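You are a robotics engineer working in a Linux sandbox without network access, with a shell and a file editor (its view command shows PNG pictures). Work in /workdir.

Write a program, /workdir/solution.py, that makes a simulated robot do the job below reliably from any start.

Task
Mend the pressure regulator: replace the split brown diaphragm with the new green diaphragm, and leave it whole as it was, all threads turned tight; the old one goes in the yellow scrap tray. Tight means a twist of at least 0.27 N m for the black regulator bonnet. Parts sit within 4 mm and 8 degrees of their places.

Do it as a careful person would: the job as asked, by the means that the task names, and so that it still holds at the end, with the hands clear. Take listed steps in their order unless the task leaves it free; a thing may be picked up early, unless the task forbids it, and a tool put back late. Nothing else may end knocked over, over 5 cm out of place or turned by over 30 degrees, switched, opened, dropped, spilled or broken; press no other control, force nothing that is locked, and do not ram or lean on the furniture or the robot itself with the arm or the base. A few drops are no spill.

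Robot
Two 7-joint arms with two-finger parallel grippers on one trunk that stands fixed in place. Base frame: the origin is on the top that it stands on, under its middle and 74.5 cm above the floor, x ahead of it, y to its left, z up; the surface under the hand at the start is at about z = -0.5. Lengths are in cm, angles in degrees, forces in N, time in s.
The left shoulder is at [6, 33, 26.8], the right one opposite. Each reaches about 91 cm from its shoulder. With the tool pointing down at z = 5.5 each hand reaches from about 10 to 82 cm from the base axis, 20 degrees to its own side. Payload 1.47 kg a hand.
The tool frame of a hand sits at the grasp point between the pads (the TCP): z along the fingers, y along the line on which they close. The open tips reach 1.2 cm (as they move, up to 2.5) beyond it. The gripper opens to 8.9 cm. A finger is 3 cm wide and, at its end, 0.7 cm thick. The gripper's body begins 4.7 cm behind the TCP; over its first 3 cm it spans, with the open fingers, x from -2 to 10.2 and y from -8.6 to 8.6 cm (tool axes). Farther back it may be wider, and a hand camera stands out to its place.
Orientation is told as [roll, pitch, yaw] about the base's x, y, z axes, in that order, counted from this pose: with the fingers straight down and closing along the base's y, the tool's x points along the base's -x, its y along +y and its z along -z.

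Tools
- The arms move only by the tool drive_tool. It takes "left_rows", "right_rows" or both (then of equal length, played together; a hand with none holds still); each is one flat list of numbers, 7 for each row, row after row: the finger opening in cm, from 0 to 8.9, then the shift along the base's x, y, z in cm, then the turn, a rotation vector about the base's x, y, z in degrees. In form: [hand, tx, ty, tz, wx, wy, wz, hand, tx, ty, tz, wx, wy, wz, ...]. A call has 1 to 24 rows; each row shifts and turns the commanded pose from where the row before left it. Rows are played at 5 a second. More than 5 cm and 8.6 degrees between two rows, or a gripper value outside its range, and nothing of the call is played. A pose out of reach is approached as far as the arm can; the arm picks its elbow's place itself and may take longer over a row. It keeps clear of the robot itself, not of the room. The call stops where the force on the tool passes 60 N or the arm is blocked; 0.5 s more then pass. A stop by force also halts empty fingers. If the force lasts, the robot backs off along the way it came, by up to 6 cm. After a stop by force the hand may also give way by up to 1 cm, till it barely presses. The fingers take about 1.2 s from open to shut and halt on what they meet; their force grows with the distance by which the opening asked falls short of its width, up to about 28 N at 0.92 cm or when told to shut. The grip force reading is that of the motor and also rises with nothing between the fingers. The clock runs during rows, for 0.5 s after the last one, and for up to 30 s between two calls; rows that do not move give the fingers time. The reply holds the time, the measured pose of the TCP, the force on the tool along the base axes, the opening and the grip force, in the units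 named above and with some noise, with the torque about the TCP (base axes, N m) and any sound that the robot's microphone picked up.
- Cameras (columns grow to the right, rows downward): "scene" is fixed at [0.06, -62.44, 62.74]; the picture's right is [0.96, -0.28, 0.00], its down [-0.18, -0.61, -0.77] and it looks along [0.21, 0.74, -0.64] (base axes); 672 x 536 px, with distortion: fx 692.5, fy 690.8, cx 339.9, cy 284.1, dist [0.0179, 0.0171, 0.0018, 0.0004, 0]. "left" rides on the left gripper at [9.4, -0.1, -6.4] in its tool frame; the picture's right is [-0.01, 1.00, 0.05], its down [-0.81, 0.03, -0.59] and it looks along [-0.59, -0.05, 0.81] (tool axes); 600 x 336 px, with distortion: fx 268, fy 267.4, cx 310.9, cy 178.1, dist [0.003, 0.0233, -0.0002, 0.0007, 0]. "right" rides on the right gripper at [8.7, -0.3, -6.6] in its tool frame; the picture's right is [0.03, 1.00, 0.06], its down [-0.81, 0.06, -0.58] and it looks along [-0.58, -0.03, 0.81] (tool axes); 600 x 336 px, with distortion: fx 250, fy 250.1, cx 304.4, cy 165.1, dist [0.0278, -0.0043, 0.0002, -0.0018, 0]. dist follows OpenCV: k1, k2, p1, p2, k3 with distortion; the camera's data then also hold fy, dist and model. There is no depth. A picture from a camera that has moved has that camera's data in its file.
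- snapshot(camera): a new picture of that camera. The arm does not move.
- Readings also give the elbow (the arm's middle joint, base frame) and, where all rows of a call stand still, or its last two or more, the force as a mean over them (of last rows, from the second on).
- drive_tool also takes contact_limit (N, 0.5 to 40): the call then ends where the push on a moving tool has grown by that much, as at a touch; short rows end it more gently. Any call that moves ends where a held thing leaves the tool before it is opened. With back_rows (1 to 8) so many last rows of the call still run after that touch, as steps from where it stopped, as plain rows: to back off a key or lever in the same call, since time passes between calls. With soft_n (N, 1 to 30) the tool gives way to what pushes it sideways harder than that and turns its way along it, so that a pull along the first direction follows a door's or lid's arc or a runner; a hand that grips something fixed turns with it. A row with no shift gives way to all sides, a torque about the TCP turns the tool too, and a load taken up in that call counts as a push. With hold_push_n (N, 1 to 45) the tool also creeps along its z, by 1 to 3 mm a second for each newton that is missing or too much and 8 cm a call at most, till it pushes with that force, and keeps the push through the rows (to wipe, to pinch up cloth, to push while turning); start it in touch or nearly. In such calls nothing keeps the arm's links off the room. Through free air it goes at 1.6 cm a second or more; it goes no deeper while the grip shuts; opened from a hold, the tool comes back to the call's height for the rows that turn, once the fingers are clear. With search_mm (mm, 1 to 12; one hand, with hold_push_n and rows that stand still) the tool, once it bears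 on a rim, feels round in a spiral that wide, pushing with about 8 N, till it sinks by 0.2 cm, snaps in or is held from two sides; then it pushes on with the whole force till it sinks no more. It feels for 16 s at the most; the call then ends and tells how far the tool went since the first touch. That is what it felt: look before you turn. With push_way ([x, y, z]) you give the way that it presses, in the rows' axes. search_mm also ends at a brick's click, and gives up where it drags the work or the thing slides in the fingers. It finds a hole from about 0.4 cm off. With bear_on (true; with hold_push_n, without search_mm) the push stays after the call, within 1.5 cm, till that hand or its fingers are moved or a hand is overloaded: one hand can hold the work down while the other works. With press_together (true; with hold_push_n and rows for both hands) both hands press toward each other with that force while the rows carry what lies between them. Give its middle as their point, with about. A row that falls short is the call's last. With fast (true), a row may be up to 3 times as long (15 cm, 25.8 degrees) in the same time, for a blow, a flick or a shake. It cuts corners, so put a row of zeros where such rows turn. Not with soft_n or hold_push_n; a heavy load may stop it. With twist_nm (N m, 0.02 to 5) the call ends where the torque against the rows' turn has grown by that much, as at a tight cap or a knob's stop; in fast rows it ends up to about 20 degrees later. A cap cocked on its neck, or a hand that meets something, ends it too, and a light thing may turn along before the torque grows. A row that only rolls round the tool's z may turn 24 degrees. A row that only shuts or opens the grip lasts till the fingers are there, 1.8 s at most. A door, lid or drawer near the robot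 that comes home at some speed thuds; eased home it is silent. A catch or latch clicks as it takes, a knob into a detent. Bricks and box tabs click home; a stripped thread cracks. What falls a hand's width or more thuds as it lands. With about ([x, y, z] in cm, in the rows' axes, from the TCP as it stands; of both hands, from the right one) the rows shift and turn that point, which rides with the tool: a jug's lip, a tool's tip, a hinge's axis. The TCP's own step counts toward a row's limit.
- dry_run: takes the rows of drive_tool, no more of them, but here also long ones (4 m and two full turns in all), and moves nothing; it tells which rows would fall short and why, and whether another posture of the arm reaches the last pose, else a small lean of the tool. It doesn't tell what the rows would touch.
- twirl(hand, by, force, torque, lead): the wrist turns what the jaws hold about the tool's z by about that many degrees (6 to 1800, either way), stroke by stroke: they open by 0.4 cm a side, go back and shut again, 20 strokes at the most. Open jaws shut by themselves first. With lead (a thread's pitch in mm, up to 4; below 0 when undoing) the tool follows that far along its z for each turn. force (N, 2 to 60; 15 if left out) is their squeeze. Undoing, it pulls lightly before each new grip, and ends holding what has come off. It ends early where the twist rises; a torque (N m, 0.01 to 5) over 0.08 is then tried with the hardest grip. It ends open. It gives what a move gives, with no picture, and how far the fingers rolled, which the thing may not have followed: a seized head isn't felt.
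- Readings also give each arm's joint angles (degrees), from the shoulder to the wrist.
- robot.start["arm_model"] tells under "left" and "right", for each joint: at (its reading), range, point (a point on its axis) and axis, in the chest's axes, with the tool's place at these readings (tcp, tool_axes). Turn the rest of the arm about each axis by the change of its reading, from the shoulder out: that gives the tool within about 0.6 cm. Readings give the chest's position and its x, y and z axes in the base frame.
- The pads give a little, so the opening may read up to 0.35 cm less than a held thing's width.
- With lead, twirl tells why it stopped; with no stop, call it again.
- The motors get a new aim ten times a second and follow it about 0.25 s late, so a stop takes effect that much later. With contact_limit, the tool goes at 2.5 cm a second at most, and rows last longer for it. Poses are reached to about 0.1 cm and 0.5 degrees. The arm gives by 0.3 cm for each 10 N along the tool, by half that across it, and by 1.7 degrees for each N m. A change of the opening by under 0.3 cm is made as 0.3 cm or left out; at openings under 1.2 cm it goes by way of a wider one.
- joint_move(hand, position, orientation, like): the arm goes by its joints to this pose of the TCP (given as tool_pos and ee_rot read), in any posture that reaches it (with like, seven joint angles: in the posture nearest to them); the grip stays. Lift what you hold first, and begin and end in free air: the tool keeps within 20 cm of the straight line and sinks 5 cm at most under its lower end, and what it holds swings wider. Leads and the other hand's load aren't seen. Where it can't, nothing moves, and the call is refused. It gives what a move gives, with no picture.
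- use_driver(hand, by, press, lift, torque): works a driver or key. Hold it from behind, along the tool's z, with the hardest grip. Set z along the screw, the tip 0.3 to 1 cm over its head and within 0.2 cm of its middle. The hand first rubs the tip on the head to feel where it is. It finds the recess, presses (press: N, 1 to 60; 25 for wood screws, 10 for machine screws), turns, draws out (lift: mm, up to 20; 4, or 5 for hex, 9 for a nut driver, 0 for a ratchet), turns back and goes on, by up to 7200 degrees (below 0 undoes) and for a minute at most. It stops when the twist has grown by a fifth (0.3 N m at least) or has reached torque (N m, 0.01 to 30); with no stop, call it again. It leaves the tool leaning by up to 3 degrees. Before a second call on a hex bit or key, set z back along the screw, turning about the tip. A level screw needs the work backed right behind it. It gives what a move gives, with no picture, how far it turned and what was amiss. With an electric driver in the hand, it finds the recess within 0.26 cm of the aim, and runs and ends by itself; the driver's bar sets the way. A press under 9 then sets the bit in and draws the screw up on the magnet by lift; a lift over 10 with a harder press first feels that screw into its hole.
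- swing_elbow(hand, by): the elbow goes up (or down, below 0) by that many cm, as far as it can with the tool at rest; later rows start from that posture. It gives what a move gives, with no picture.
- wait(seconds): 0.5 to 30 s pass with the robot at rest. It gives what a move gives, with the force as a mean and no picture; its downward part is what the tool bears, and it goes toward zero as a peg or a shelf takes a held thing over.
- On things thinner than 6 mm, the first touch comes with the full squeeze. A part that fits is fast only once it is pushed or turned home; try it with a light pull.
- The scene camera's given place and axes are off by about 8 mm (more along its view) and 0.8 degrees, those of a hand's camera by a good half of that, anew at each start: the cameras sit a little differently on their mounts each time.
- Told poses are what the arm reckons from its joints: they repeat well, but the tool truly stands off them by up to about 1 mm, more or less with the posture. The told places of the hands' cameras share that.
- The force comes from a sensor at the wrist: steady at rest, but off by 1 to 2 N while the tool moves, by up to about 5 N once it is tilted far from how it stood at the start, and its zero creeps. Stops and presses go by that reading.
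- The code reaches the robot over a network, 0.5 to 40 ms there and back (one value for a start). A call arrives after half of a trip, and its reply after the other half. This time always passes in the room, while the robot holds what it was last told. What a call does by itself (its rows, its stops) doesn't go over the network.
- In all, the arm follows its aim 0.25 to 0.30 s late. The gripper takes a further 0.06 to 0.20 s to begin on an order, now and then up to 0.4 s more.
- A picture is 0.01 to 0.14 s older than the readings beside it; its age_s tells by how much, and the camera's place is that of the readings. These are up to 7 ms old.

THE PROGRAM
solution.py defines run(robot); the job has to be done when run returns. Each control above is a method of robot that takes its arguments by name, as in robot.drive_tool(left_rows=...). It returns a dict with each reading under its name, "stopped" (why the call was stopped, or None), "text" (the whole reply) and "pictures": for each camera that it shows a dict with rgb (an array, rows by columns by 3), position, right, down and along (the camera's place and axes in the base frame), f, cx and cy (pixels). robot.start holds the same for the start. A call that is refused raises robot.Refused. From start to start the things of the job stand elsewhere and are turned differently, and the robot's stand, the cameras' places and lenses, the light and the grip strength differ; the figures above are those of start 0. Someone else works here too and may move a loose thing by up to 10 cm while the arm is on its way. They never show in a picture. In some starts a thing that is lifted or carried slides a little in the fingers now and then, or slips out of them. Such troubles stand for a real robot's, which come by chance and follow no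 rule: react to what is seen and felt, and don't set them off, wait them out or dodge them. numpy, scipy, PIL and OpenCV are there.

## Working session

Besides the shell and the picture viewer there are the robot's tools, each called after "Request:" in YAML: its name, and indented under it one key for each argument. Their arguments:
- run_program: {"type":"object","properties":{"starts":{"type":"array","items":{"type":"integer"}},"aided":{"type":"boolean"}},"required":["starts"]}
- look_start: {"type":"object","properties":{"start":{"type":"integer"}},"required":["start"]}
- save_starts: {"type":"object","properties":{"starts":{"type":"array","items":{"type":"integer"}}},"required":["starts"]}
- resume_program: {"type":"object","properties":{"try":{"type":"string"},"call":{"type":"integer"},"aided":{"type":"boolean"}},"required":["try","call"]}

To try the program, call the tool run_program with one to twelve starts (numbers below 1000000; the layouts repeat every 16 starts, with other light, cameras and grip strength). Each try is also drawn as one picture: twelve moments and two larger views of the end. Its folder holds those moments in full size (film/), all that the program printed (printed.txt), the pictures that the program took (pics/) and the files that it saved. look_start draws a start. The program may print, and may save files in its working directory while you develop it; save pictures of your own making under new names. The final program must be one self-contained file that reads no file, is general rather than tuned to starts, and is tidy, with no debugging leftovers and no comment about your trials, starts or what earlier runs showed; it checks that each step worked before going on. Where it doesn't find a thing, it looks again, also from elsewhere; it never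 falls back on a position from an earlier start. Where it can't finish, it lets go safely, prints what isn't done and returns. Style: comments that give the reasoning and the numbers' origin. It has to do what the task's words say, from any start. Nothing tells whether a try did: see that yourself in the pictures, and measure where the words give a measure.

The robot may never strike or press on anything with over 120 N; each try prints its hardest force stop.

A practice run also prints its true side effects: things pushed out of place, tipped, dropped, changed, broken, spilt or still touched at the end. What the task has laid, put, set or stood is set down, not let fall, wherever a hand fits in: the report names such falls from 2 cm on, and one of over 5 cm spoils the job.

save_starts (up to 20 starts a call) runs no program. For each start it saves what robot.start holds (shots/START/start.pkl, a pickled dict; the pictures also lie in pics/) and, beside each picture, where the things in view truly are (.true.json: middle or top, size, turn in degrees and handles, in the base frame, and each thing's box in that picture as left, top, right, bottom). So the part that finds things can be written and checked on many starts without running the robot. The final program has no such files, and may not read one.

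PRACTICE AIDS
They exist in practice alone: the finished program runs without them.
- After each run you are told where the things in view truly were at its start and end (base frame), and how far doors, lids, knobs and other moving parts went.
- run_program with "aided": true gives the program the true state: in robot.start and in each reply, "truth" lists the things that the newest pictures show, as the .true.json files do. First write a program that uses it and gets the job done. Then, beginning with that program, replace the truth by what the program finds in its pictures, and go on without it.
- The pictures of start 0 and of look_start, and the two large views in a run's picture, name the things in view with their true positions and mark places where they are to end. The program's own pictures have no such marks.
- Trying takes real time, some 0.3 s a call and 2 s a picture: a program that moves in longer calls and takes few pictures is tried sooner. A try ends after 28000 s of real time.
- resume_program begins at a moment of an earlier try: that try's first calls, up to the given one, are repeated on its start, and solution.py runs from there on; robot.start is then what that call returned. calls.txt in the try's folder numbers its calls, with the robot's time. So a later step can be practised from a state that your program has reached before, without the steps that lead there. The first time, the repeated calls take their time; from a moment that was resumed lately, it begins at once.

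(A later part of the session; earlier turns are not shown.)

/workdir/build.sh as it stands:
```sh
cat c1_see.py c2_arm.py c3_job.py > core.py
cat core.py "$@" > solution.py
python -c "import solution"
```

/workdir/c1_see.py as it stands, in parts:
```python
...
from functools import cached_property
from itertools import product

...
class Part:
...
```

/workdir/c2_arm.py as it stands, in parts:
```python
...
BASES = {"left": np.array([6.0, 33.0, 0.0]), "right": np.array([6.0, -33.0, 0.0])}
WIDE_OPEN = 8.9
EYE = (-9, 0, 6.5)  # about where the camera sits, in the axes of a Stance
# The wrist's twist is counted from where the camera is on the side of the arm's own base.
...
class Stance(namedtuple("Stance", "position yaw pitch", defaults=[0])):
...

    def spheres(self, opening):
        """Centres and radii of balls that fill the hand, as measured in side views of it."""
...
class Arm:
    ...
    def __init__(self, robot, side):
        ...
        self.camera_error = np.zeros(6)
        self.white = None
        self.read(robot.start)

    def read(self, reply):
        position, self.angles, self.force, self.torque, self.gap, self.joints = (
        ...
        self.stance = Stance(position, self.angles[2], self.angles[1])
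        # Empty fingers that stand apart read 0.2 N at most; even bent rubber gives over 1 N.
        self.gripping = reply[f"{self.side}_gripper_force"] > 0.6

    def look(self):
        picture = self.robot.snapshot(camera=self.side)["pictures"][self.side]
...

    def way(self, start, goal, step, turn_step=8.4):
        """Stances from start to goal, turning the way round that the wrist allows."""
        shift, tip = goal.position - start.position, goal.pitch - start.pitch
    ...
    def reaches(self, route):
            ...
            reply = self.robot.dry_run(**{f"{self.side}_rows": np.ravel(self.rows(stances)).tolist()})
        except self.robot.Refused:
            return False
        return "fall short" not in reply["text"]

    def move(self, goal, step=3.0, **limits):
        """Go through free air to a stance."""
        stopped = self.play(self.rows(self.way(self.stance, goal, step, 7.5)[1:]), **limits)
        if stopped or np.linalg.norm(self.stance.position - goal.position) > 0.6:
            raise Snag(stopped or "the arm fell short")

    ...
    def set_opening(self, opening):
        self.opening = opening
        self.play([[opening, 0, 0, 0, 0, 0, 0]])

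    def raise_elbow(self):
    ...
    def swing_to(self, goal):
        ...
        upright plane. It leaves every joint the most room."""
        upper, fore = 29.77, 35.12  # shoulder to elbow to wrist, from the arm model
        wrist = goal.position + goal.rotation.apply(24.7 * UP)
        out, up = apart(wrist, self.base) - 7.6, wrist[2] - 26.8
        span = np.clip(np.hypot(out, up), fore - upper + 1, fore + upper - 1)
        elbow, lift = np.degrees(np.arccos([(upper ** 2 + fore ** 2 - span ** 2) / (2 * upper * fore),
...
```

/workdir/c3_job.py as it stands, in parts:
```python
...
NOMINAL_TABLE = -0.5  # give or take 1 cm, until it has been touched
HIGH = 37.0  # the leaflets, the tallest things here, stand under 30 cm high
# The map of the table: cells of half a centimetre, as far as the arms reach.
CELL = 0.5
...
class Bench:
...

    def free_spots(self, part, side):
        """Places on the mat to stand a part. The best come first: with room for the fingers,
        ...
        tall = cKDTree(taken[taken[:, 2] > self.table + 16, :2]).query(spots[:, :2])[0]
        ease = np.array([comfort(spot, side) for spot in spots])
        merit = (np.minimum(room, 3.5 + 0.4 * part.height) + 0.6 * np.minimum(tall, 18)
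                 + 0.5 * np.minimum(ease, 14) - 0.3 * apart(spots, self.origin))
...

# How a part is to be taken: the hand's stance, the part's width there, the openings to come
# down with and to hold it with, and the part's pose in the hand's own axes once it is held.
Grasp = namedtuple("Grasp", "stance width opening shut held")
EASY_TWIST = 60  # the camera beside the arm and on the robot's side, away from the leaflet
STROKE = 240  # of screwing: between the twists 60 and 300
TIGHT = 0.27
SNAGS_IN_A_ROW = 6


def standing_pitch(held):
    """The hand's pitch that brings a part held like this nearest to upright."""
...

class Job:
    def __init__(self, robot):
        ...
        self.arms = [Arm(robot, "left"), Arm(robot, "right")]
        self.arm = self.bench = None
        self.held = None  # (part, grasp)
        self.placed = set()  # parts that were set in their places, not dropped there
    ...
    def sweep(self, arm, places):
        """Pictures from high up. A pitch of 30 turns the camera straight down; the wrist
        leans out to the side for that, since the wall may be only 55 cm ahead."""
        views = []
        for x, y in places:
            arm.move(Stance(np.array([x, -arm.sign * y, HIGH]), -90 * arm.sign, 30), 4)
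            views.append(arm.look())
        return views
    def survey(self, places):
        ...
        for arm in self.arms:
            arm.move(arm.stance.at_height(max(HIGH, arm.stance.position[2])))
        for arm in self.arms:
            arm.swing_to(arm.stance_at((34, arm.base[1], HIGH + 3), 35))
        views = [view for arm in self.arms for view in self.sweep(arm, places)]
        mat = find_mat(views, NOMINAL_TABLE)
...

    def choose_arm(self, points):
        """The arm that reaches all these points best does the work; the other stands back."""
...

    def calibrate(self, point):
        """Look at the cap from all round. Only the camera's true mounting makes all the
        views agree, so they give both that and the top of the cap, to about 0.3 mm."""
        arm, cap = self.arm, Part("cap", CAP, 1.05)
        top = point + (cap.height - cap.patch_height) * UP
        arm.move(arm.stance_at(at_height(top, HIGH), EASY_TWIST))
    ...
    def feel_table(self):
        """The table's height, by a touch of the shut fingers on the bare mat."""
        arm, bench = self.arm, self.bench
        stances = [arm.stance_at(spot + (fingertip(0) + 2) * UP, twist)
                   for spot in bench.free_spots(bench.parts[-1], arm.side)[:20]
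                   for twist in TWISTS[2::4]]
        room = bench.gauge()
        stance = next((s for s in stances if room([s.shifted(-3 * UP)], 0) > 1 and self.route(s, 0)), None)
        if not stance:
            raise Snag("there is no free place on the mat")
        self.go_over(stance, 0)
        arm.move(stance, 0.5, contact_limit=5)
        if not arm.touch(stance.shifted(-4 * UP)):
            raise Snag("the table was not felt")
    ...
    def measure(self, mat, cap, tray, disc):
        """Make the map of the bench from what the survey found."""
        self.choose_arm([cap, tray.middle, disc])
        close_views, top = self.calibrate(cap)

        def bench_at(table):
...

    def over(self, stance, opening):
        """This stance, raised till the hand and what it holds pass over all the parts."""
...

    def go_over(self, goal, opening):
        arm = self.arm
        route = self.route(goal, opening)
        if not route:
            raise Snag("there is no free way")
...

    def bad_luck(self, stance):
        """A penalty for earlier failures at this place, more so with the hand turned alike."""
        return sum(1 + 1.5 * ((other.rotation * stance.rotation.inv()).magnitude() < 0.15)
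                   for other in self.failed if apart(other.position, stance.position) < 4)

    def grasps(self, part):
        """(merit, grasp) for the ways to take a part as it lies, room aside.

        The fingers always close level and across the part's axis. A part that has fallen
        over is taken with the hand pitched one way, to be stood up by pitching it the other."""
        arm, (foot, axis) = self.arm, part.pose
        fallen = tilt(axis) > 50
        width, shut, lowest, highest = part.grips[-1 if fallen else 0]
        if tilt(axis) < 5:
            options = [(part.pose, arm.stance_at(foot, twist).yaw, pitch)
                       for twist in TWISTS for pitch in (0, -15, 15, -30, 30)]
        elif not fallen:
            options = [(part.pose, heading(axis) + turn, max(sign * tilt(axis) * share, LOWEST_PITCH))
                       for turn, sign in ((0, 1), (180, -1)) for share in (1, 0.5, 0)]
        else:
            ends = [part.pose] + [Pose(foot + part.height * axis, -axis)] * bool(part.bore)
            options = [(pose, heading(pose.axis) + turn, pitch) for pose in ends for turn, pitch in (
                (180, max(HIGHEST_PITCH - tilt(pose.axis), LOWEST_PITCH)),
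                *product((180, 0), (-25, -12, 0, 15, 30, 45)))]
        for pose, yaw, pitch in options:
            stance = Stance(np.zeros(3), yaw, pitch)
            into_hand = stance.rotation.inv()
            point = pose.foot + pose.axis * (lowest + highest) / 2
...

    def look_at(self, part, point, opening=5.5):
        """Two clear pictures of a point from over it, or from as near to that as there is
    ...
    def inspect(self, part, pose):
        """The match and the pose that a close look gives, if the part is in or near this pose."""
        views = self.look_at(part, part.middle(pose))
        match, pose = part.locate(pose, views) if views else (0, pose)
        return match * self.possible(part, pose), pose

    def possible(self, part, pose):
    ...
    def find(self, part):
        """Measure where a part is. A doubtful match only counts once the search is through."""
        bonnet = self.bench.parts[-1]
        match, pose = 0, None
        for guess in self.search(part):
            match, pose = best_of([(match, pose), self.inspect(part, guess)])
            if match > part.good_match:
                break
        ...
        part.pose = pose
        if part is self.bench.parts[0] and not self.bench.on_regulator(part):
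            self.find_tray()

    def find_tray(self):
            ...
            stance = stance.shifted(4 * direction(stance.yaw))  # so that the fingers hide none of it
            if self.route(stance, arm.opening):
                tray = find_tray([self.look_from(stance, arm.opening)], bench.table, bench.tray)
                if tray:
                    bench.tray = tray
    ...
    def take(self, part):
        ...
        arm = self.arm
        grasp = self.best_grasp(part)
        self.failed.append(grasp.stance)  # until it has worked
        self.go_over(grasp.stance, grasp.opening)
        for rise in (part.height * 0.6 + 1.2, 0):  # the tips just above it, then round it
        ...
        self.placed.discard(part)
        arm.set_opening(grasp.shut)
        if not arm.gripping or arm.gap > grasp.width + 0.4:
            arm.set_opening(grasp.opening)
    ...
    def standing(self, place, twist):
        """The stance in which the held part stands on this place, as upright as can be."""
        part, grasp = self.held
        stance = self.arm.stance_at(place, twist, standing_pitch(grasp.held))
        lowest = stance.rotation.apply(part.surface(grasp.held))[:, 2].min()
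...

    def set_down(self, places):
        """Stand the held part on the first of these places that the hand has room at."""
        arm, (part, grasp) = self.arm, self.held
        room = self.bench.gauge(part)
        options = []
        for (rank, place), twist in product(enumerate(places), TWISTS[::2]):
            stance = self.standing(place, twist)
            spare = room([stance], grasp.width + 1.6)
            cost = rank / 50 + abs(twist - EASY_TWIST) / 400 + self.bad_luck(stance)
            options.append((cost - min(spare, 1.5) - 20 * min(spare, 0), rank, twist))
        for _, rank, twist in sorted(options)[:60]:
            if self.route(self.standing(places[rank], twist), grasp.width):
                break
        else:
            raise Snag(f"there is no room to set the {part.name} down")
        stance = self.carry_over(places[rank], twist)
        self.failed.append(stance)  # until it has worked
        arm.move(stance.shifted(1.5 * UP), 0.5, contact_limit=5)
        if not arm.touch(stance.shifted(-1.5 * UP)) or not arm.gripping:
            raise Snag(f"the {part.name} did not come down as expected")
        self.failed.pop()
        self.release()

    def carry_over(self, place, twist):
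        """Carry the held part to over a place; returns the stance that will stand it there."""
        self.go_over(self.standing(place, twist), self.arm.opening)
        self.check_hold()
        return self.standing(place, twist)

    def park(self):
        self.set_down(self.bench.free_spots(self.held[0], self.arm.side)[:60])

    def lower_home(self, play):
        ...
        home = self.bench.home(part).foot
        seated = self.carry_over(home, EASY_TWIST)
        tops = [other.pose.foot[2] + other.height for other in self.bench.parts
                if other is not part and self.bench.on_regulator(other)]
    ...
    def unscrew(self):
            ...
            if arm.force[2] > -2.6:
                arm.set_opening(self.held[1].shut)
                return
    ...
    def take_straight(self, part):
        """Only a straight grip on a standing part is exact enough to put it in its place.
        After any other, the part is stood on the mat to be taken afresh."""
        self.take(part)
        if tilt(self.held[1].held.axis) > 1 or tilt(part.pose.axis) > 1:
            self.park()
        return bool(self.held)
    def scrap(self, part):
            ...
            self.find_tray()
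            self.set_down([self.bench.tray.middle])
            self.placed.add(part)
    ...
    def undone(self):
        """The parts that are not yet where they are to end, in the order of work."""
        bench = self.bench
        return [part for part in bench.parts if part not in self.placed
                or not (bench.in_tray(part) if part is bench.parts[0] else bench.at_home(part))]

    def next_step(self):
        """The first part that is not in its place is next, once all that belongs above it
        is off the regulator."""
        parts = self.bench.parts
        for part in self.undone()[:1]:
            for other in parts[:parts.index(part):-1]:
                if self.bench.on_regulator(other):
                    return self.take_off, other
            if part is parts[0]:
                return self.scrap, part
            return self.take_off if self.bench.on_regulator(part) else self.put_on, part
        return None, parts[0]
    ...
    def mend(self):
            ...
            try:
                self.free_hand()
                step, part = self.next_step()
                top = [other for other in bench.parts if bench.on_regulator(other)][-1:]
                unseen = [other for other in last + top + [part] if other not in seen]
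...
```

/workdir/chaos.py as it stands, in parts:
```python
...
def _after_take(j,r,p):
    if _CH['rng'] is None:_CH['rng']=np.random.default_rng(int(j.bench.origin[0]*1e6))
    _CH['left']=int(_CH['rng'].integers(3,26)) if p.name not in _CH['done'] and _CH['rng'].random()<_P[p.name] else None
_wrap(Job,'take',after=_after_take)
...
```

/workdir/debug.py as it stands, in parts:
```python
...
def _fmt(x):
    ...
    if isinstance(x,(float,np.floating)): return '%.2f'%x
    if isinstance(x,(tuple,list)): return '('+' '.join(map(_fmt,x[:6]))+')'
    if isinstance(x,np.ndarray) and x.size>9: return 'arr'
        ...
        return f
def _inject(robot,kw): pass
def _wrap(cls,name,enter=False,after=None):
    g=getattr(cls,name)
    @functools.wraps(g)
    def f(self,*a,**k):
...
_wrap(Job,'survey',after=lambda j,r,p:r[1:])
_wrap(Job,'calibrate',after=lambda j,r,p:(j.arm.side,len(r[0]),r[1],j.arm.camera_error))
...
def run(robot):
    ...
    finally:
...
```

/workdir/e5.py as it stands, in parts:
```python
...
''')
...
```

```bash
cd /workdir && cat t9.py ed.py probe.py | head -90; python ev.py '025_start3[247]' 12; grep -E "best_grasp|take =>" runs/025_start37/log.txt | tail -2 | cut -c1-250
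```

```text
from dv import *
import re
def bench(r):
    S=load(r);V=[view(x) for x in S if 'survey' in x['tag']]
    L=[l for l in open(f'runs/{r}/log.txt') if 'set_up =>' in l][0]
    o=np.array(re.search(r'\[(.*)\]',L).group(1).split(),float);s=float(L.split()[-1])
    b=Bench(o,s,0,find_mat(V,-.5),find_tray(V,-.5))
    for p in b.parts:p.pose=b.home(p)
    return S,b
if __name__=='__main__':
  ims=[]
  for r in sys.argv[1:]:
    S,b=bench(r)
    im=Image.new('RGB',(480,400));D=ImageDraw.Draw(im)
    f=lambda p:(240-(p[1]-b.origin[1])*6,300-(p[0]-b.origin[0])*6)
    for p in GRID[b.mat]: x,y=f(p);D.rectangle((x-1,y-1,x+1,y+1),fill=(20,30,70))
    P=np.vstack([b.fixed,b.tray_points()]);P=P[np.argsort(P[:,2])]
    for p in P: x,y=f(p);c=int(min(255,60+p[2]*7));D.rectangle((x-1,y-1,x+1,y+1),fill=(c,c,c))
    T=[x['T'] for x in S if 'survey' in x['tag']][-1]
    for k in ('leaflet','tray','new diaphragm'):
        t=T.get(k)
        if t: D.polygon([f(t['centre']+turned(np.array(t['size'])/2*c,t['yaw'])) for c in ((1,1,0),(-1,1,0),(-1,-1,0),(1,-1,0))],outline=(255,0,0))
    D.text((2,2),r);ims.append(im)
  sheet(ims,4)
def ed(f,*pairs):
    s=open(f).read()
    for a,b in zip(pairs[::2],pairs[1::2]):
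        assert s.count(a)==1,(s.count(a),a)
        s=s.replace(a,b)
    open(f,'w').write(s)
def between(f,start,end,new):
    s=open(f).read();assert s.count(start)==1,(s.count(start),start)
    i=s.index(start);j=s.index(end,i+len(start))
    open(f,'w').write(s[:i]+new+s[j:])
def run(robot):
    import pickle
    l,r=Arm(robot,'left'),Arm(robot,'right');out=[]
    r.move(Stance(np.array([36.,-20,52]),0,0));r.swing_to(Stance(np.array([36.,-20,52]),90,0));r.move(Stance(np.array([36.,-14,52]),90,-62))
    l.swing_to(Stance(np.array([36.,8,31]),0,0))
    for yaw in (0,45,90,135,180,270):
        l.move(Stance(np.array([36.,8,31]),yaw,0));l.set_opening(2.8)
        out.append((robot.snapshot(camera='right')['pictures']['right'],tuple(l.stance),l.gap))
    pickle.dump(out,open('p.pkl','wb'))
== 025_start32
#132 INJECT <bonnet> Pose([29.94 22.98 13.03] t0 h0) | #132 ! drop bonnet | #386 INJECT <new diaphragm> Pose([29.15  6.16 12.19] t0 h-1) | #386 ! drop new diaphragm | #580 INJECT <spring seat> Pose([29.2   6.24  9.24] t0 h0) | #580 ! drop spring seat | #758 ! there is no room to set the bonnet down | #1118 PRINT Stopped: there is no room to set the bonnet down. Not in | #1178 PRINT The hand could not be drawn back: there is no room to se
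== 025_start34
#365 INJECT <new diaphragm> Pose([ 50.28 -17.44  10.89] t15 h125) | #365 ! drop new diaphragm | #507 INJECT <spring> Pose([26.25 11.06 10.36] t0 h-175) | #507 ! drop spring | #715 INJECT <bonnet> Pose([26.08  3.8  14.3 ] t0 h0) | #715 ! drop bonnet | #850 ! the hand cannot get at the bonnet | #863 ! there is no free way | #957 PRINT Stopped: the arm was blocked (arm near the robot's body)
== 025_start37
#199 INJECT <spring> Pose([30.81 16.2  10.55] t0 h0) | #199 ! drop spring | #274 INJECT <slip ring> Pose([32.1   0.25 10.51] t0 h170) | #274 ! drop slip ring | #346 INJECT <old diaphragm> Pose([25.95 17.89 18.76] t0 h0) | #346 ! drop old diaphragm | #492 ! there is no room to set the old diaphragm down | #492 PRINT Stopped: there is no room to set the old diaphragm down. | #492 PRINT The hand could not be drawn back: there is no room to se
 522.8 #476    best_grasp => (St([-2.02 -8.61  3.15] y78 p-15) 1.17 2.77 0.27 Pose([-0.29 -0.   -3.23] t15 h0))
 544.0 #492   take => <old diaphragm> gap 1.15 N 24.50 w 1.17 F [-0.1  0.1 -0.3] [  93.  -19.   15.  181.  -28.    5. -122.]
```

```bash
cd /workdir && sh lg.sh 025_start34 800 900 170 | head -30; sh lg.sh 025_start32 735 762 200 | head; sh lg.sh 025_start47 700 1000 170 | grep -v dry | tail -6
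```

```text
#817 fit_any_way_up <bonnet> (0.36 ([44.71 -2.56 3.71] t170 h56)) (V114 V115)
#817 fit_any_way_up <bonnet> (0.47 ([ 17.48 -37.69 2.73] t100 h-92)) (V115 V114)
#829 locate <bonnet> (0.64 ([ 17.57 -37.42 2.67] t99 h-92)) (V116 V117) true [ 17.4 -41.5 1.9] -1.60 100
#849 locate <spring seat> (0.54 ([26.32 11. 8.78] t0 h0)) (V118 V119) true [26.3 11. 10.7] 8.80 0
#850 put_on <bonnet>
#850 ! the hand cannot get at the bonnet
#863 dry l short: row 5 (row 5: the arm would meet the robot's body; short by 0.0 cm and 29.0 degrees; another posture of the arm reaches the last pose)
#863 ! there is no free way
#873 locate <bonnet> (0.64 ([ 17.56 -37.41 2.66] t99 h-92)) (V121 V122) true [ 17.4 -41.5 1.9] -1.60 100
#894 locate <spring seat> (0.55 ([26.32 11.03 8.71] t0 h0)) (V123 V124) true [26.3 11. 10.7] 8.80 0
#895 put_on <bonnet>
#895 ! the hand cannot get at the bonnet
#735 dry l short: row 1 (row 1: the arm is stretched; short by 3.8 cm and 0.0 degrees; another posture of the arm reaches the last pose)
#740 dry l short: row 1, 7, 8, 9 (row 1: the arm is stretched; short by 3.8 cm and 0.0 degrees; no clear posture reaches the last pose from here)
#741 dry l short: row 1 (row 1: the arm is stretched; short by 3.8 cm and 0.0 degrees; another posture of the arm reaches the last pose)
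#745 dry l short: row 1, 7, 8, 9 (row 1: the arm is stretched; short by 3.8 cm and 0.0 degrees; no clear posture reaches the last pose from here)
#746 dry l short: row 1 (row 1: the arm is stretched; short by 3.8 cm and 0.0 degrees; another posture of the arm reaches the last pose)
#749 dry l short: row 1, 8, 9, 10 (row 1: the arm is stretched; short by 3.8 cm and 0.0 degrees; no clear posture reaches the last pose from here)
#750 dry l short: row 1 (row 1: the arm is stretched; short by 3.8 cm and 0.0 degrees; another posture of the arm reaches the last pose)
#753 dry l short: row 1, 8, 9, 10 (row 1: the arm is stretched; short by 3.8 cm and 0.0 degrees; no clear posture reaches the last pose from here)
#754 dry l short: row 1 (row 1: the arm is stretched; short by 3.8 cm and 0.0 degrees; another posture of the arm reaches the last pose)
#755 dry l short: row 1, 7, 9 (row 1: the arm is stretched; short by 3.8 cm and 0.0 degrees; another posture of the arm reaches the last pose)
#970 put_on <bonnet>
#970 ! the hand cannot get at the bonnet
#981 locate <bonnet> (0.62 ([-6.08 -8.2 2.25] t99 h0)) (V139 V140) true [-2.1 -8.2 1.6] -2.80 100
#992 locate <spring seat> (0.54 ([31.33 0.24 8.34] t0 h0)) (V141 V142) true [31.4 0.2 10.2] 8.40 0
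#993 put_on <bonnet>
#993 ! the hand cannot get at the bonnet
```

```bash
cd /workdir && mkdir -p bak && cp c?_*.py bak/ && cat > p1.py <<'EOF'
from ed import *
A,J='c2_arm.py','c3_job.py'
ed(A,'''WIDE_OPEN = 8.9
''','''UPPER_ARM, FOREARM = 29.77, 35.12  # shoulder to elbow to wrist, from the arm model
HIGH = 37.0  # the leaflets, the tallest things here, stand under 30 cm high
WIDE_OPEN = 8.9
''',
'''        # Empty fingers that stand apart read 0.2 N at most; even bent rubber gives over 1 N.
        self.gripping = reply[f"{self.side}_gripper_force"] > 0.6
''','''        # Empty fingers that stand apart read 0.2 N at most; even bent rubber gives over 1 N.
        self.grip_force = reply[f"{self.side}_gripper_force"]
        self.gripping = self.grip_force > 0.6
''',
'''        self.white = None
        self.read(robot.start)
''','''        self.white = None
        self.ready = self.stance_at((34, self.base[1], HIGH + 3), 35)  # ahead of its own shoulder
        self.read(robot.start)
''',
'''        self.opening = opening
        self.play([[opening, 0, 0, 0, 0, 0, 0]])
''','''        self.opening = min(opening, WIDE_OPEN)
        self.play([[self.opening, 0, 0, 0, 0, 0, 0]])
''',
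'''    def way(self, start, goal, step, turn_step=8.4):
''','''    def wrist(self, stance):
        """How far out from the shoulder and how far above it a stance puts the wrist joint."""
        flange = stance.position + stance.rotation.apply(24.7 * UP)
        return apart(flange, self.base) - 7.6, flange[2] - 26.8

    def overstretched(self, stance):
        return np.hypot(*self.wrist(stance)) > UPPER_ARM + FOREARM - 1

    def way(self, start, goal, step, turn_step=8.4):
''',
'''        upper, fore = 29.77, 35.12  # shoulder to elbow to wrist, from the arm model
        wrist = goal.position + goal.rotation.apply(24.7 * UP)
        out, up = apart(wrist, self.base) - 7.6, wrist[2] - 26.8
''','''        (out, up), upper, fore = self.wrist(goal), UPPER_ARM, FOREARM
''',
'''        except self.robot.Refused:
            self.move(goal)
''','''        except self.robot.Refused:
            self.move(goal)

    def stand_back(self):
        """Go up and behind the shoulder, out of the other arm's way."""
        self.move(self.stance.at_height(max(HIGH, self.stance.position[2])))
        self.move(self.ready)
        self.swing_to(self.stance_at(self.base + 30 * direction(-125 * self.sign) + 60 * UP, 90))
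''')
ed(J,'''HIGH = 37.0  # the leaflets, the tallest things here, stand under 30 cm high
''','',
'def free_spots(self, part, side):','def free_spots(self, part, sides):',
'''        ease = np.array([comfort(spot, side) for spot in spots])
''','''        ease = np.array([min(comfort(spot, side) for side in sides) for spot in spots])
''',
'''            arm.swing_to(arm.stance_at((34, arm.base[1], HIGH + 3), 35))
''','''            arm.swing_to(arm.ready)
''',
'''        self.arm = self.bench = None
''','''        self.able = []  # the arms whose cameras are calibrated, the working arm first
        self.arm = None  # the one that is over the bench
        self.bench = None
''',
'bench.free_spots(bench.parts[-1], arm.side)','bench.free_spots(bench.parts[-1], [arm.side])',
'''    def calibrate(self, point):''','''    def calibrate(self, arm, point):''',
'''        arm, cap = self.arm, Part("cap", CAP, 1.05)
''','''        cap = Part("cap", CAP, 1.05)
''',
'''        """Make the map of the bench from what the survey found."""
        self.choose_arm([cap, tray.middle, disc])
        close_views, top = self.calibrate(cap)
''','''        """Make the map of the bench from what the survey found. The arm that reaches it all
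        best does the work; the other is made ready to fetch what may roll out of its reach."""
        helper, self.arm = sorted(self.arms, key=lambda arm: min(
            6, *(comfort(point, arm.side) for point in (cap, tray.middle, disc))))
        self.able = [self.arm]
        if helper.overstretched(Stance(at_height(cap, HIGH + 3), 0)):
            helper.stand_back()
        else:
            self.arm.stand_back()
            with suppress(Snag):
                self.calibrate(helper, cap)
                self.able.append(helper)
            helper.stand_back()
            self.arm.swing_to(self.arm.ready)
        close_views, top = self.calibrate(self.arm, cap)
''')
between(J,'    def choose_arm(','    def calibrate(','')
between(J,'# How a part is to be taken','EASY_TWIST = 60','''# How a part is to be taken:
#   stance, width   the hand's pose, and the part's width between the pads
#   opening, shuts  the opening to come down with, and those to close to in turn till it is held
#   held            the part's pose in the hand's own axes
#   pitch           the hand's pitch for setting it down
#   exact           a straight grip on a standing part, the only kind that is fit for assembly
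Grasp = namedtuple("Grasp", "stance width opening shuts held pitch exact")
''')
between(J,'def standing_pitch(held):','class Job:','''def grasp_at(part, pose, yaw, pitch, asides):
    """A grasp with the hand turned like this, or None if the part lies too low for it.

    A pitched finger's square end has a low corner, 1.5 cm from its middle. Of `asides`, the
    places across the pad for the part, the first is taken that keeps that corner off the ground."""
    fallen = tilt(part.pose.axis) > 50
    width, shut, lowest, highest = part.grips[-1 if fallen else 0]
    point = pose.foot + pose.axis * (lowest + highest) / 2
    floor = part.surface(pose)[:, 2].min() + (0.1 if fallen else min(lowest, 0.4))
    for aside in asides:
        depth = (point[2] - floor + aside * sin(pitch) - 1.5 * abs(sin(pitch))) / cos(pitch)
        if depth > 0.29:
            break
    depth = min(depth, 1.0 if fallen else (highest - lowest) / 2)
    stance = Stance(point, yaw, pitch)
    stance = stance.shifted(-stance.rotation.apply([aside, 0, depth - fingertip(width)]))
    held = Pose(*stance.rotation.inv().apply([pose.foot - stance.position, pose.axis]))
    return Grasp(stance, width, None, [shut], held, pitch, False) if depth > 0.1 else None


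def fitted_grasps(part, yaws):
    """(merit, grasp) for grasps that close level and across the part's axis. A part that has
    fallen over is taken with the hand pitched one way, to be stood up by pitching it the other."""
    foot, axis = part.pose
    if tilt(axis) < 5:
        options = product([part.pose], yaws, (0, -15, 15, -30, 30))
    elif tilt(axis) <= 50:
        options = [(part.pose, heading(axis) + turn, max(sign * tilt(axis) * share, LOWEST_PITCH))
                   for turn, sign in ((0, 1), (180, -1)) for share in (1, 0.5, 0)]
    else:
        ends = [part.pose] + [Pose(foot + part.height * axis, -axis)] * bool(part.bore)
        options = [(pose, heading(pose.axis) + turn, pitch) for pose in ends for turn, pitch in (
            (180, max(HIGHEST_PITCH - tilt(pose.axis), LOWEST_PITCH)),
            *product((180, 0), (-25, -12, 0, 15, 30, 45)))]
    topples = heading((part.height / 2, part.tiers[0, 2]))  # the tilt beyond which it falls over
    for pose, yaw, pitch in options:
        grasp = grasp_at(part, pose, yaw, pitch, np.linspace(0, np.sign(pitch), 5))
        if grasp:
            lean = heading(grasp.held.axis[[2, 0]])
            righting = np.clip(-lean, LOWEST_PITCH, HIGHEST_PITCH)
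            left = abs(lean + righting)
            merit = -1.5 * left / topples - abs(lean) / 10 * (tilt(axis) <= 50)
            if left < topples or abs(righting - pitch) > 95:
                yield merit, grasp._replace(pitch=righting, exact=abs(lean) + tilt(axis) < 1)
            else:  # it is only laid down again, turned so that a better grasp is within reach
                yield -3, grasp


def rough_grasps(part, yaws):
    """(merit, grasp) for grasps from any side, which serve to get a part out of a tight corner."""
    for yaw, pitch, aside in product(yaws, range(-30, 46, 15), (0, -1, 1)):
        grasp = grasp_at(part, part.pose, yaw, pitch, [aside])
        if grasp:
            x, y, z = part.surface(grasp.held).T
            y = y[(abs(x) < 1.5) & (z > -fingertip(grasp.width))]
            if len(y) and 0.8 < np.ptp(y) < WIDE_OPEN - 0.7:
                off = np.array([0, (y.min() + y.max()) / 2, 0])
                merit = -4 - abs(pitch) / 30 - abs(aside) / 2 - abs(np.ptp(y) - grasp.width) / 4
                yield merit, grasp._replace(
                    stance=grasp.stance.shifted(grasp.stance.rotation.apply(off)), width=np.ptp(y),
                    shuts=np.arange(np.ptp(y) - 0.6, 0, -0.5),
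                    held=Pose(grasp.held.foot - off, grasp.held.axis))


''')
between(J,'    def over(self, stance, opening):','    def go_over(','''    def each_arm(self, point):
        """Bring forward in turn each arm that may reach this point, the working arm first."""
        for arm in self.able:
            if apart(point, arm.base) < 77:  # 72 upright, and some more with a pitched hand
                if arm is not self.arm:
                    self.go_over(self.arm.ready, WIDE_OPEN)
                    self.arm.stand_back()
                    self.arm = arm
                    arm.swing_to(arm.ready)
                yield arm

    def clearance(self, stance, opening):
        """The height from which on the hand and what it holds pass over all the parts."""
        part, hang = None, fingertip(opening) + 0.5 * (abs(stance.pitch) > 5)
        if self.held:
            part, grasp = self.held
            surface = part.surface(grasp.held)
            for pitch in np.linspace(0, stance.pitch, 4):
                hang = max(hang, -stance._replace(pitch=pitch).rotation.apply(surface)[:, 2].min())
        return self.bench.ceiling(part) + hang

    def over(self, stance, opening):
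        return stance.at_least(self.clearance(stance, opening))

    def route(self, goal, opening):
        """Stances that lead up, across and over the goal, or None if the way is not free or
        the goal is out of reach. The hand turns while upright, and where there is room for
        the camera to swing: at either end of the way, over the regulator or before its own
        shoulder. It travels upright too, unless it has to lean away from something."""
        arm, room = self.arm, self.bench.gauge(self.held and self.held[0])
        start, end = self.over(arm.stance, arm.opening), self.over(goal, opening)
        level = max(self.clearance(start, arm.opening), self.clearance(goal, opening))
        needed = min(0, room([start], opening) - 0.1)
        if arm.overstretched(end) or room([end], opening) < needed:
            return None
        for lean, extra in product((0, 1), (0, 6, 14, 24)):
            first, last = start.at_least(level + extra), end.at_least(level + extra)
            between = min(first.position[2], last.position[2])
            for pivot in (first.position, last.position, at_height(self.bench.origin, between),
                          at_height(arm.base + [24, 0, 0], between)):
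                out, back = ([s, s._replace(pitch=lean * s.pitch),
                              arm.stance_at(pivot, arm.twist(s), lean * s.pitch),
                              arm.stance_at(pivot, arm.twist(s))] for s in (first, last))
                route = out + back[::-1] + [end]
                way = [stance for a, b in zip([start] + route, route) for stance in arm.way(a, b, 3, 20)]
                if not any(map(arm.overstretched, route)) and room(way, opening) > needed:
                    return route if arm.reaches(route + [goal]) else None
        return None

''')
ed(A,'''    def spheres(self, opening):''','''    def at_least(self, z):
        return self.at_height(max(z, self.position[2]))

    def spheres(self, opening):''',
'self.move(self.stance.at_height(max(HIGH, self.stance.position[2])))','self.move(self.stance.at_least(HIGH))')
ed(J,'arm.move(arm.stance.at_height(max(HIGH, arm.stance.position[2])))','arm.move(arm.stance.at_least(HIGH))')
between(J,'    def bad_luck(self, stance):','    def look_at(','''    def bad_luck(self, stance):
        """A penalty for earlier failures at this place, more so with the fingers turned alike."""
        return sum(1 + 2 * cos(other.yaw - stance.yaw) ** 8
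                   for other in self.failed if apart(other.position, stance.position) < 4)

    def best_grasp(self, part):
        """The best of the grasps that have room and from which the part can be lifted clear."""
        room = self.bench.gauge(part)
        for arm in self.each_arm(part.middle()):
            yaws = [arm.stance_at(part.middle(), twist).yaw for twist in TWISTS]
            rated = []
            for merit, grasp in (*fitted_grasps(part, yaws), *rough_grasps(part, yaws)):
                stance, twist = grasp.stance, arm.twist(grasp.stance)
                lifted = self.over(stance, 0).shifted(0.7 * part.height * UP)
                if TWISTS[0] - 5 < twist < TWISTS[-1] + 5 and not arm.overstretched(lifted):
                    merit -= abs(twist - EASY_TWIST) / 400 + self.bad_luck(stance)
                    for margin in (1.6, 0.7):
                        opening = min(grasp.width + margin, WIDE_OPEN)
                        spare = room([stance, stance.shifted(3 * UP)], opening)
                        if spare > -0.3:
                            rated.append((merit + margin + worth(spare), grasp._replace(opening=opening)))
            for _, grasp in sorted(rated, key=lambda entry: -entry[0])[:80]:
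                if self.route(grasp.stance, grasp.opening):
                    return grasp
        raise Snag(f"the hand cannot get at the {part.name}")

''')
ed(J,'''def grasp_at(part, pose, yaw, pitch, asides):''','''def worth(spare):
    """What room round the hand counts for: nothing more beyond 1.5, and much less below 0."""
    return min(spare, 1.5) + 20 * min(spare, 0)


def grasp_at(part, pose, yaw, pitch, asides):''',
'''        views = self.look_at(part, part.middle(pose))
        match, pose = part.locate(pose, views) if views else (0, pose)
        return match * self.possible(part, pose), pose
''','''        for _ in self.each_arm(part.middle(pose)):
            views = self.look_at(part, part.middle(pose))
            if views:
                match, pose = part.locate(pose, views)
                return match * self.possible(part, pose), pose
        return 0, pose
''',
'''        arm, bench = self.arm, self.bench
        yield part.pose

        def round_about(point):
            for twist in (45, 135, 225, 315):
                yield arm.stance_at(at_height(point, bench.table + 20), twist, pitch=10)

        wide = (Stance(np.array([x, bench.origin[1] + y, HIGH]), -90 * arm.sign, 30)
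                for x, y in ((25, 20), (39, 20), (39, 0), (25, 0), (25, -25), (39, -25)))
        for stances in (round_about(part.middle()), round_about(bench.origin), wide):
''','''        bench = self.bench
        yield part.pose

        def round_about(point):
            for arm in islice(self.each_arm(point), 1):
                for twist in (45, 135, 225, 315):
                    yield arm.stance_at(at_height(point, bench.table + 20), twist, pitch=10)

        def wide():
            for arm in self.each_arm(bench.origin):
                for x, y in ((25, 5), (39, 5), (39, 30), (25, 25), (30, 50)):
                    yield overhead(arm, x, y)

        for stances in (round_about(part.middle()), round_about(bench.origin), wide()):
''',
'''        """Pictures from high up. A pitch of 30 turns the camera straight down; the wrist
        leans out to the side for that, since the wall may be only 55 cm ahead."""
        views = []
        for x, y in places:
            arm.move(Stance(np.array([x, -arm.sign * y, HIGH]), -90 * arm.sign, 30), 4)
''','''        views = []
        for x, y in places:
            arm.move(overhead(arm, x, y), 4)
''',
'''def worth(spare):''','''def overhead(arm, x, y):
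    """The stance for a picture from high up, y to the arm's own side. A pitch of 30 turns the
    camera straight down; the wrist leans sideways for that, as the wall may be 55 cm ahead."""
    return Stance(np.array([x, -arm.sign * y, HIGH]), -90 * arm.sign, 30)


def worth(spare):''',
'''        bonnet = self.bench.parts[-1]
        match, pose = 0, None
''','''        bonnet = self.bench.parts[-1]
        if part is self.bench.parts[0]:
            self.find_tray()
        match, pose = 0, None
''',
'''        if part is self.bench.parts[0] and not self.bench.on_regulator(part):
            self.find_tray()
''','',
'''        arm, bench = self.arm, self.bench
        for height, twist in product((22, HIGH)''','''        arm, bench = next(self.each_arm(self.bench.origin)), self.bench
        for height, twist in product((22, HIGH)''',
'''            if self.route(stance, arm.opening):
                tray = find_tray([self.look_from(stance, arm.opening)], bench.table, bench.tray)
''','''            if self.route(stance, WIDE_OPEN):
                tray = find_tray([self.look_from(stance, WIDE_OPEN)], bench.table, bench.tray)
''',
'''        arm = self.arm
        grasp = self.best_grasp(part)
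''','''        grasp = self.best_grasp(part)
        arm = self.arm
''',
'''        arm.set_opening(grasp.shut)
        if not arm.gripping''','''        for opening in grasp.shuts:
            arm.set_opening(opening)
            if arm.grip_force > 6:
                break
        if not arm.gripping''',
'self.held[1].shut)','self.held[1].shuts[0])',
'self.arm.stance_at(place, twist, standing_pitch(grasp.held))','self.arm.stance_at(place, twist, grasp.pitch)',
'''        """The stance in which the held part stands on this place, as upright as can be."""''','''        """The stance in which the held part rests on this place."""''',
'''        self.set_down(self.bench.free_spots(self.held[0], self.arm.side)[:60])
''','''        sides = {self.arm.side, self.able[0].side}
        self.set_down(self.bench.free_spots(self.held[0], sides)[:60])
''',
'''        seated = self.carry_over(home, EASY_TWIST)
''','''        self.go_over(self.standing(home, EASY_TWIST), arm.opening)
        self.check_hold()
        seated = self.standing(home, EASY_TWIST)
''',
'''        """Only a straight grip on a standing part is exact enough to put it in its place.
        After any other, the part is stood on the mat to be taken afresh."""
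        self.take(part)
        if tilt(self.held[1].held.axis) > 1 or tilt(part.pose.axis) > 1:
''','''        """Tells whether the working arm now holds the part exactly. After any other grip,
        the part is set on the mat to be taken afresh."""
        self.take(part)
        if not self.held[1].exact or self.arm is not self.able[0]:
''',
'''            self.find_tray()
            self.set_down([self.bench.tray.middle])''','''            self.set_down([self.bench.tray.middle])''',
'''        self.free_hand()
        self.go_over(self.arm.stance_at(self.bench.origin + 28 * UP, EASY_TWIST), WIDE_OPEN)
''','''        with suppress(Snag):
            self.free_hand()
        if self.held:  # with no way to the mat, it is set down right here
            self.arm.touch(self.arm.stance.at_height(self.bench.table))
            self.release()
            self.free_hand()
        self.go_over(self.arm.ready, WIDE_OPEN)
''')
between(J,'    def set_down(self, places):','    def park(self):','''    def set_down(self, places):
        """Set the held part on the first of these places that the hand has room at."""
        arm, (part, grasp) = self.arm, self.held
        room = self.bench.gauge(part)
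        wish = arm.twist(arm.stance) if grasp.exact else EASY_TWIST
        options = []
        for (rank, place), twist in product(enumerate(places), TWISTS[::2]):
            stance = self.standing(place, twist)
            cost = rank / 50 + abs(twist - wish) / 400 + self.bad_luck(stance)
            options.append((cost - worth(room([stance], grasp.width + 1.6)), rank, twist))
        for _, rank, twist in sorted(options)[:60]:
            stance = self.standing(places[rank], twist)
            if self.route(stance, arm.opening):
                break
        else:
            raise Snag(f"there is no room to set the {part.name} down")
        doubt = 1.5 if grasp.exact else 1.5 + part.height / 2  # how much lower it may hang
        self.go_over(stance, arm.opening)
        arm.move(stance.shifted((doubt + 2.5) * UP), 1.5)
        self.check_hold()
        stance = self.standing(places[rank], twist)
        self.failed.append(stance)  # until it has worked
        arm.move(stance.shifted(doubt * UP), 0.5, contact_limit=5)
        if not arm.touch(stance.at_height(self.bench.table)) or not arm.gripping:
            raise Snag(f"the {part.name} did not come down as expected")
        self.failed.pop()
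        self.release()

''')
ed('c1_see.py','from itertools import product','from itertools import islice, product')
ed('debug.py',"_wrap(Job,'calibrate',after=lambda j,r,p:(j.arm.side,len(r[0]),r[1],j.arm.camera_error))","_wrap(Job,'calibrate',after=lambda j,r,a,p:(a.side,len(r[0]),r[1],a.camera_error))",
"pickle.dump(_SHOTS,open('shots.pkl','wb'));","pickle.dump(_SHOTS,open('shots.pkl','wb'));_dump();",
"def _inject(robot,kw): pass","""def _inject(robot,kw): pass
def _dump():
    j=_ST['job']
    if j: pickle.dump(dict(origin=j.bench.origin,scale=j.bench.scale,mat=j.bench.mat,tray=tuple(j.bench.tray),fixed=j.bench.fixed,poses=[tuple(p.pose) for p in j.bench.parts],stance=tuple(j.arm.stance),side=j.arm.side),open('bench.pkl','wb'))""",
"x[:6]))+')'","x[:7]))+')'")
EOF
python p1.py && sh build.sh debug.py && cat dv.py | head -20 && ls shots | head -3
```

```text
import pickle,glob,sys,numpy as np
from PIL import Image,ImageDraw
from sh import load,sheet
from core import *
def view(x): return View(x['pic'],x['err'],x['white'])
def img(v,sc=1,label='',over=(),gain=1.2,crop=None):
    i=Image.fromarray(np.clip(v.rgb*gain,0,255).astype(np.uint8));i=i.resize((int(i.width*sc),int(i.height*sc)),Image.BICUBIC);D=ImageDraw.Draw(i)
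    for P in over:
        for x,y in (v.pixels(P)+.5)*sc: D.rectangle((x-.5,y-.5,x,y),fill=(0,255,255))
    if crop is not None:
        u,w=v.pixels(crop[0])*sc;r=crop[1]*sc;i=i.crop((int(u-r),int(w-r),int(u-r)+int(2*r),int(w-r)+int(2*r)))
    i=i.rotate(180);ImageDraw.Draw(i).text((2,2),label,fill=(255,255,0));return i
if __name__=='__main__':
    S=load(sys.argv[1]);sheet([img(view(S[int(n)]),float(sys.argv[3]),n+' '+S[int(n)]['tag']) for n in sys.argv[4:]],int(sys.argv[2]))
0
1
10
```

```bash
cd /workdir && cat > p2.py <<'EOF'
from ed import *
J='c3_job.py'
between(J,'        def round_about(point):','            views = [self.look_from(s, WIDE_OPEN)','''        def tours():
            for point in (part.middle(), bench.origin):
                for arm in islice(self.each_arm(point), 1):
                    yield [arm.stance_at(at_height(point, bench.table + 20), twist, pitch=10)
                           for twist in (45, 135, 225, 315)]
            for arm in self.each_arm(bench.origin):
                yield [overhead(arm, x, y) for x, y in (
                    (25, 15), (25, -5), (39, -5), (39, 15), (39, 35), (30, 55))]

        for stances in tours():
''')
EOF
python p2.py && sh build.sh debug.py && cat > t18.py <<'EOF'
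from t9 import *
import time
class R:
    start=pickle.load(open('shots/0/start.pkl','rb'));Refused=KeyError
    def dry_run(s,**k): return {'text':''}
def case(r,name,side=None,which=-1):
    S,b=bench(r);L=open(f'runs/{r}/log.txt').read().split('\n')
    for p in b.parts:
        ms=[re.search(r'\((\S+) Pose\(\[(.*?)\] t(\S+) h(\S+?)\)',l) for l in L if f'locate => <{p.name}>' in l]
        ms=[m for m in ms if m and float(m.group(1))>p.good_match]
        if ms: m=ms[-1];p.pose=Pose(np.array(m.group(2).split(),float),direction(float(m.group(4)),float(m.group(3))))
    part=[p for p in b.parts if p.name==name][0]
    print(r,name,part.pose.foot.round(1),round(tilt(part.pose.axis)),round(heading(part.pose.axis)))
    for k in (0,1):
        j=Job(R());j.bench=b;j.arm=j.arms[k];j.able=[j.arm];j.arm.stance=j.arm.stance_at(b.origin+16*UP,60)
        t=time.time()
        try: g=j.best_grasp(part)
        except Snag as e: print('  ',j.arm.side,e,round(time.time()-t,1));continue
        t=time.time()-t
        j.arm.stance=g.stance;j.held=part,g;j.arm.opening=g.shuts[0]
        sp=b.free_spots(part,[j.arm.side])
        print('  ',j.arm.side,'rough' if len(g.shuts)>1 else 'fit',g.stance.position.round(1),'yaw %.0f p %.0f w %.1f op %.1f down %.0f room %.2f t %.1f'%(g.stance.yaw,g.stance.pitch,g.width,g.opening,g.pitch,b.gauge(part)([g.stance],g.opening),t),bool(j.route(j.standing(sp[0],60),j.arm.opening)))
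for s,n in ((29,'new diaphragm'),(30,'old diaphragm'),(32,'bonnet'),(33,'old diaphragm'),(34,'bonnet'),(37,'old diaphragm'),(39,'spring'),(47,'bonnet')): case(f'025_start{s}',n)
EOF
OMP_NUM_THREADS=1 python t18.py
```

```text
025_start29 new diaphragm [28.8 13.1  0.9] 25 -85
   left rough [28.5 11.1  3.6] yaw 78 p -15 w 1.3 op 2.0 down -15 room -0.03 t 0.4 True
   right rough [28.5 11.1  3.6] yaw -101 p 15 w 1.3 op 2.0 down 15 room -0.04 t 0.4 True
025_start30 old diaphragm [26.1  0.2  1.4] 137 -151
   left fit [25.1 -0.4  2.9] yaw 29 p -35 w 3.8 op 5.4 down 66 room -0.12 t 0.4 False
   right fit [25.1 -0.4  2.9] yaw 29 p -35 w 3.8 op 5.4 down 66 room -0.12 t 0.4 False
025_start32 bonnet [33.  25.   2.4] 99 117
   left fit [30.3 30.2  2.8] yaw 297 p -33 w 3.5 op 5.1 down 66 room 9.01 t 0.5 True
   right fit [31.1 28.6  2.6] yaw 297 p 45 w 3.5 op 5.1 down 45 room 4.32 t 0.5 True
025_start33 old diaphragm [16.2 10.   0.9] 117 -15
   left rough [16.3  9.6  2.2] yaw 55 p -15 w 2.5 op 4.1 down -15 room -0.06 t 0.4 True
   right rough [16.5  9.   2.2] yaw -89 p 0 w 2.5 op 3.2 down 0 room 0.10 t 0.4 True
025_start34 bonnet [ 17.6 -37.4   2.7] 99 -92
   left the hand cannot get at the bonnet 0.6
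   right fit [ 17.3 -43.7   3. ] yaw 88 p -33 w 3.9 op 5.5 down 66 room 2.83 t 0.5 True
025_start37 old diaphragm [-1.9 -8.1 -0. ] 0 0
   left fit [-2.  -8.6  3.1] yaw 79 p -15 w 1.2 op 2.8 down -15 room 0.19 t 0.3 True
   right fit [-2.  -8.6  3.1] yaw 78 p -15 w 1.2 op 2.8 down -15 room 0.24 t 0.3 True
025_start39 spring [39.   4.7  1. ] 90 82
   left rough [38.2  6.5  2.7] yaw -9 p 0 w 3.3 op 4.9 down 0 room 0.72 t 0.5 True
   right rough [38.2  6.5  2.7] yaw -10 p 0 w 3.4 op 5.0 down 0 room 0.66 t 0.5 True
025_start47 bonnet [-6.1 -8.2  2.2] 99 0
   left rough [-3.3 -8.2  2.1] yaw 214 p 45 w 7.6 op 8.9 down 45 room -0.07 t 0.6 True
   right rough [ 0.5 -9.4  2.2] yaw -43 p 30 w 6.8 op 8.4 down 30 room -0.24 t 0.6 True
```

```bash
cd /workdir && sed -i 's/integers(3,26)/integers(3,18)/' chaos.py && sh build.sh debug.py chaos.py
```

```text
(no output)
```

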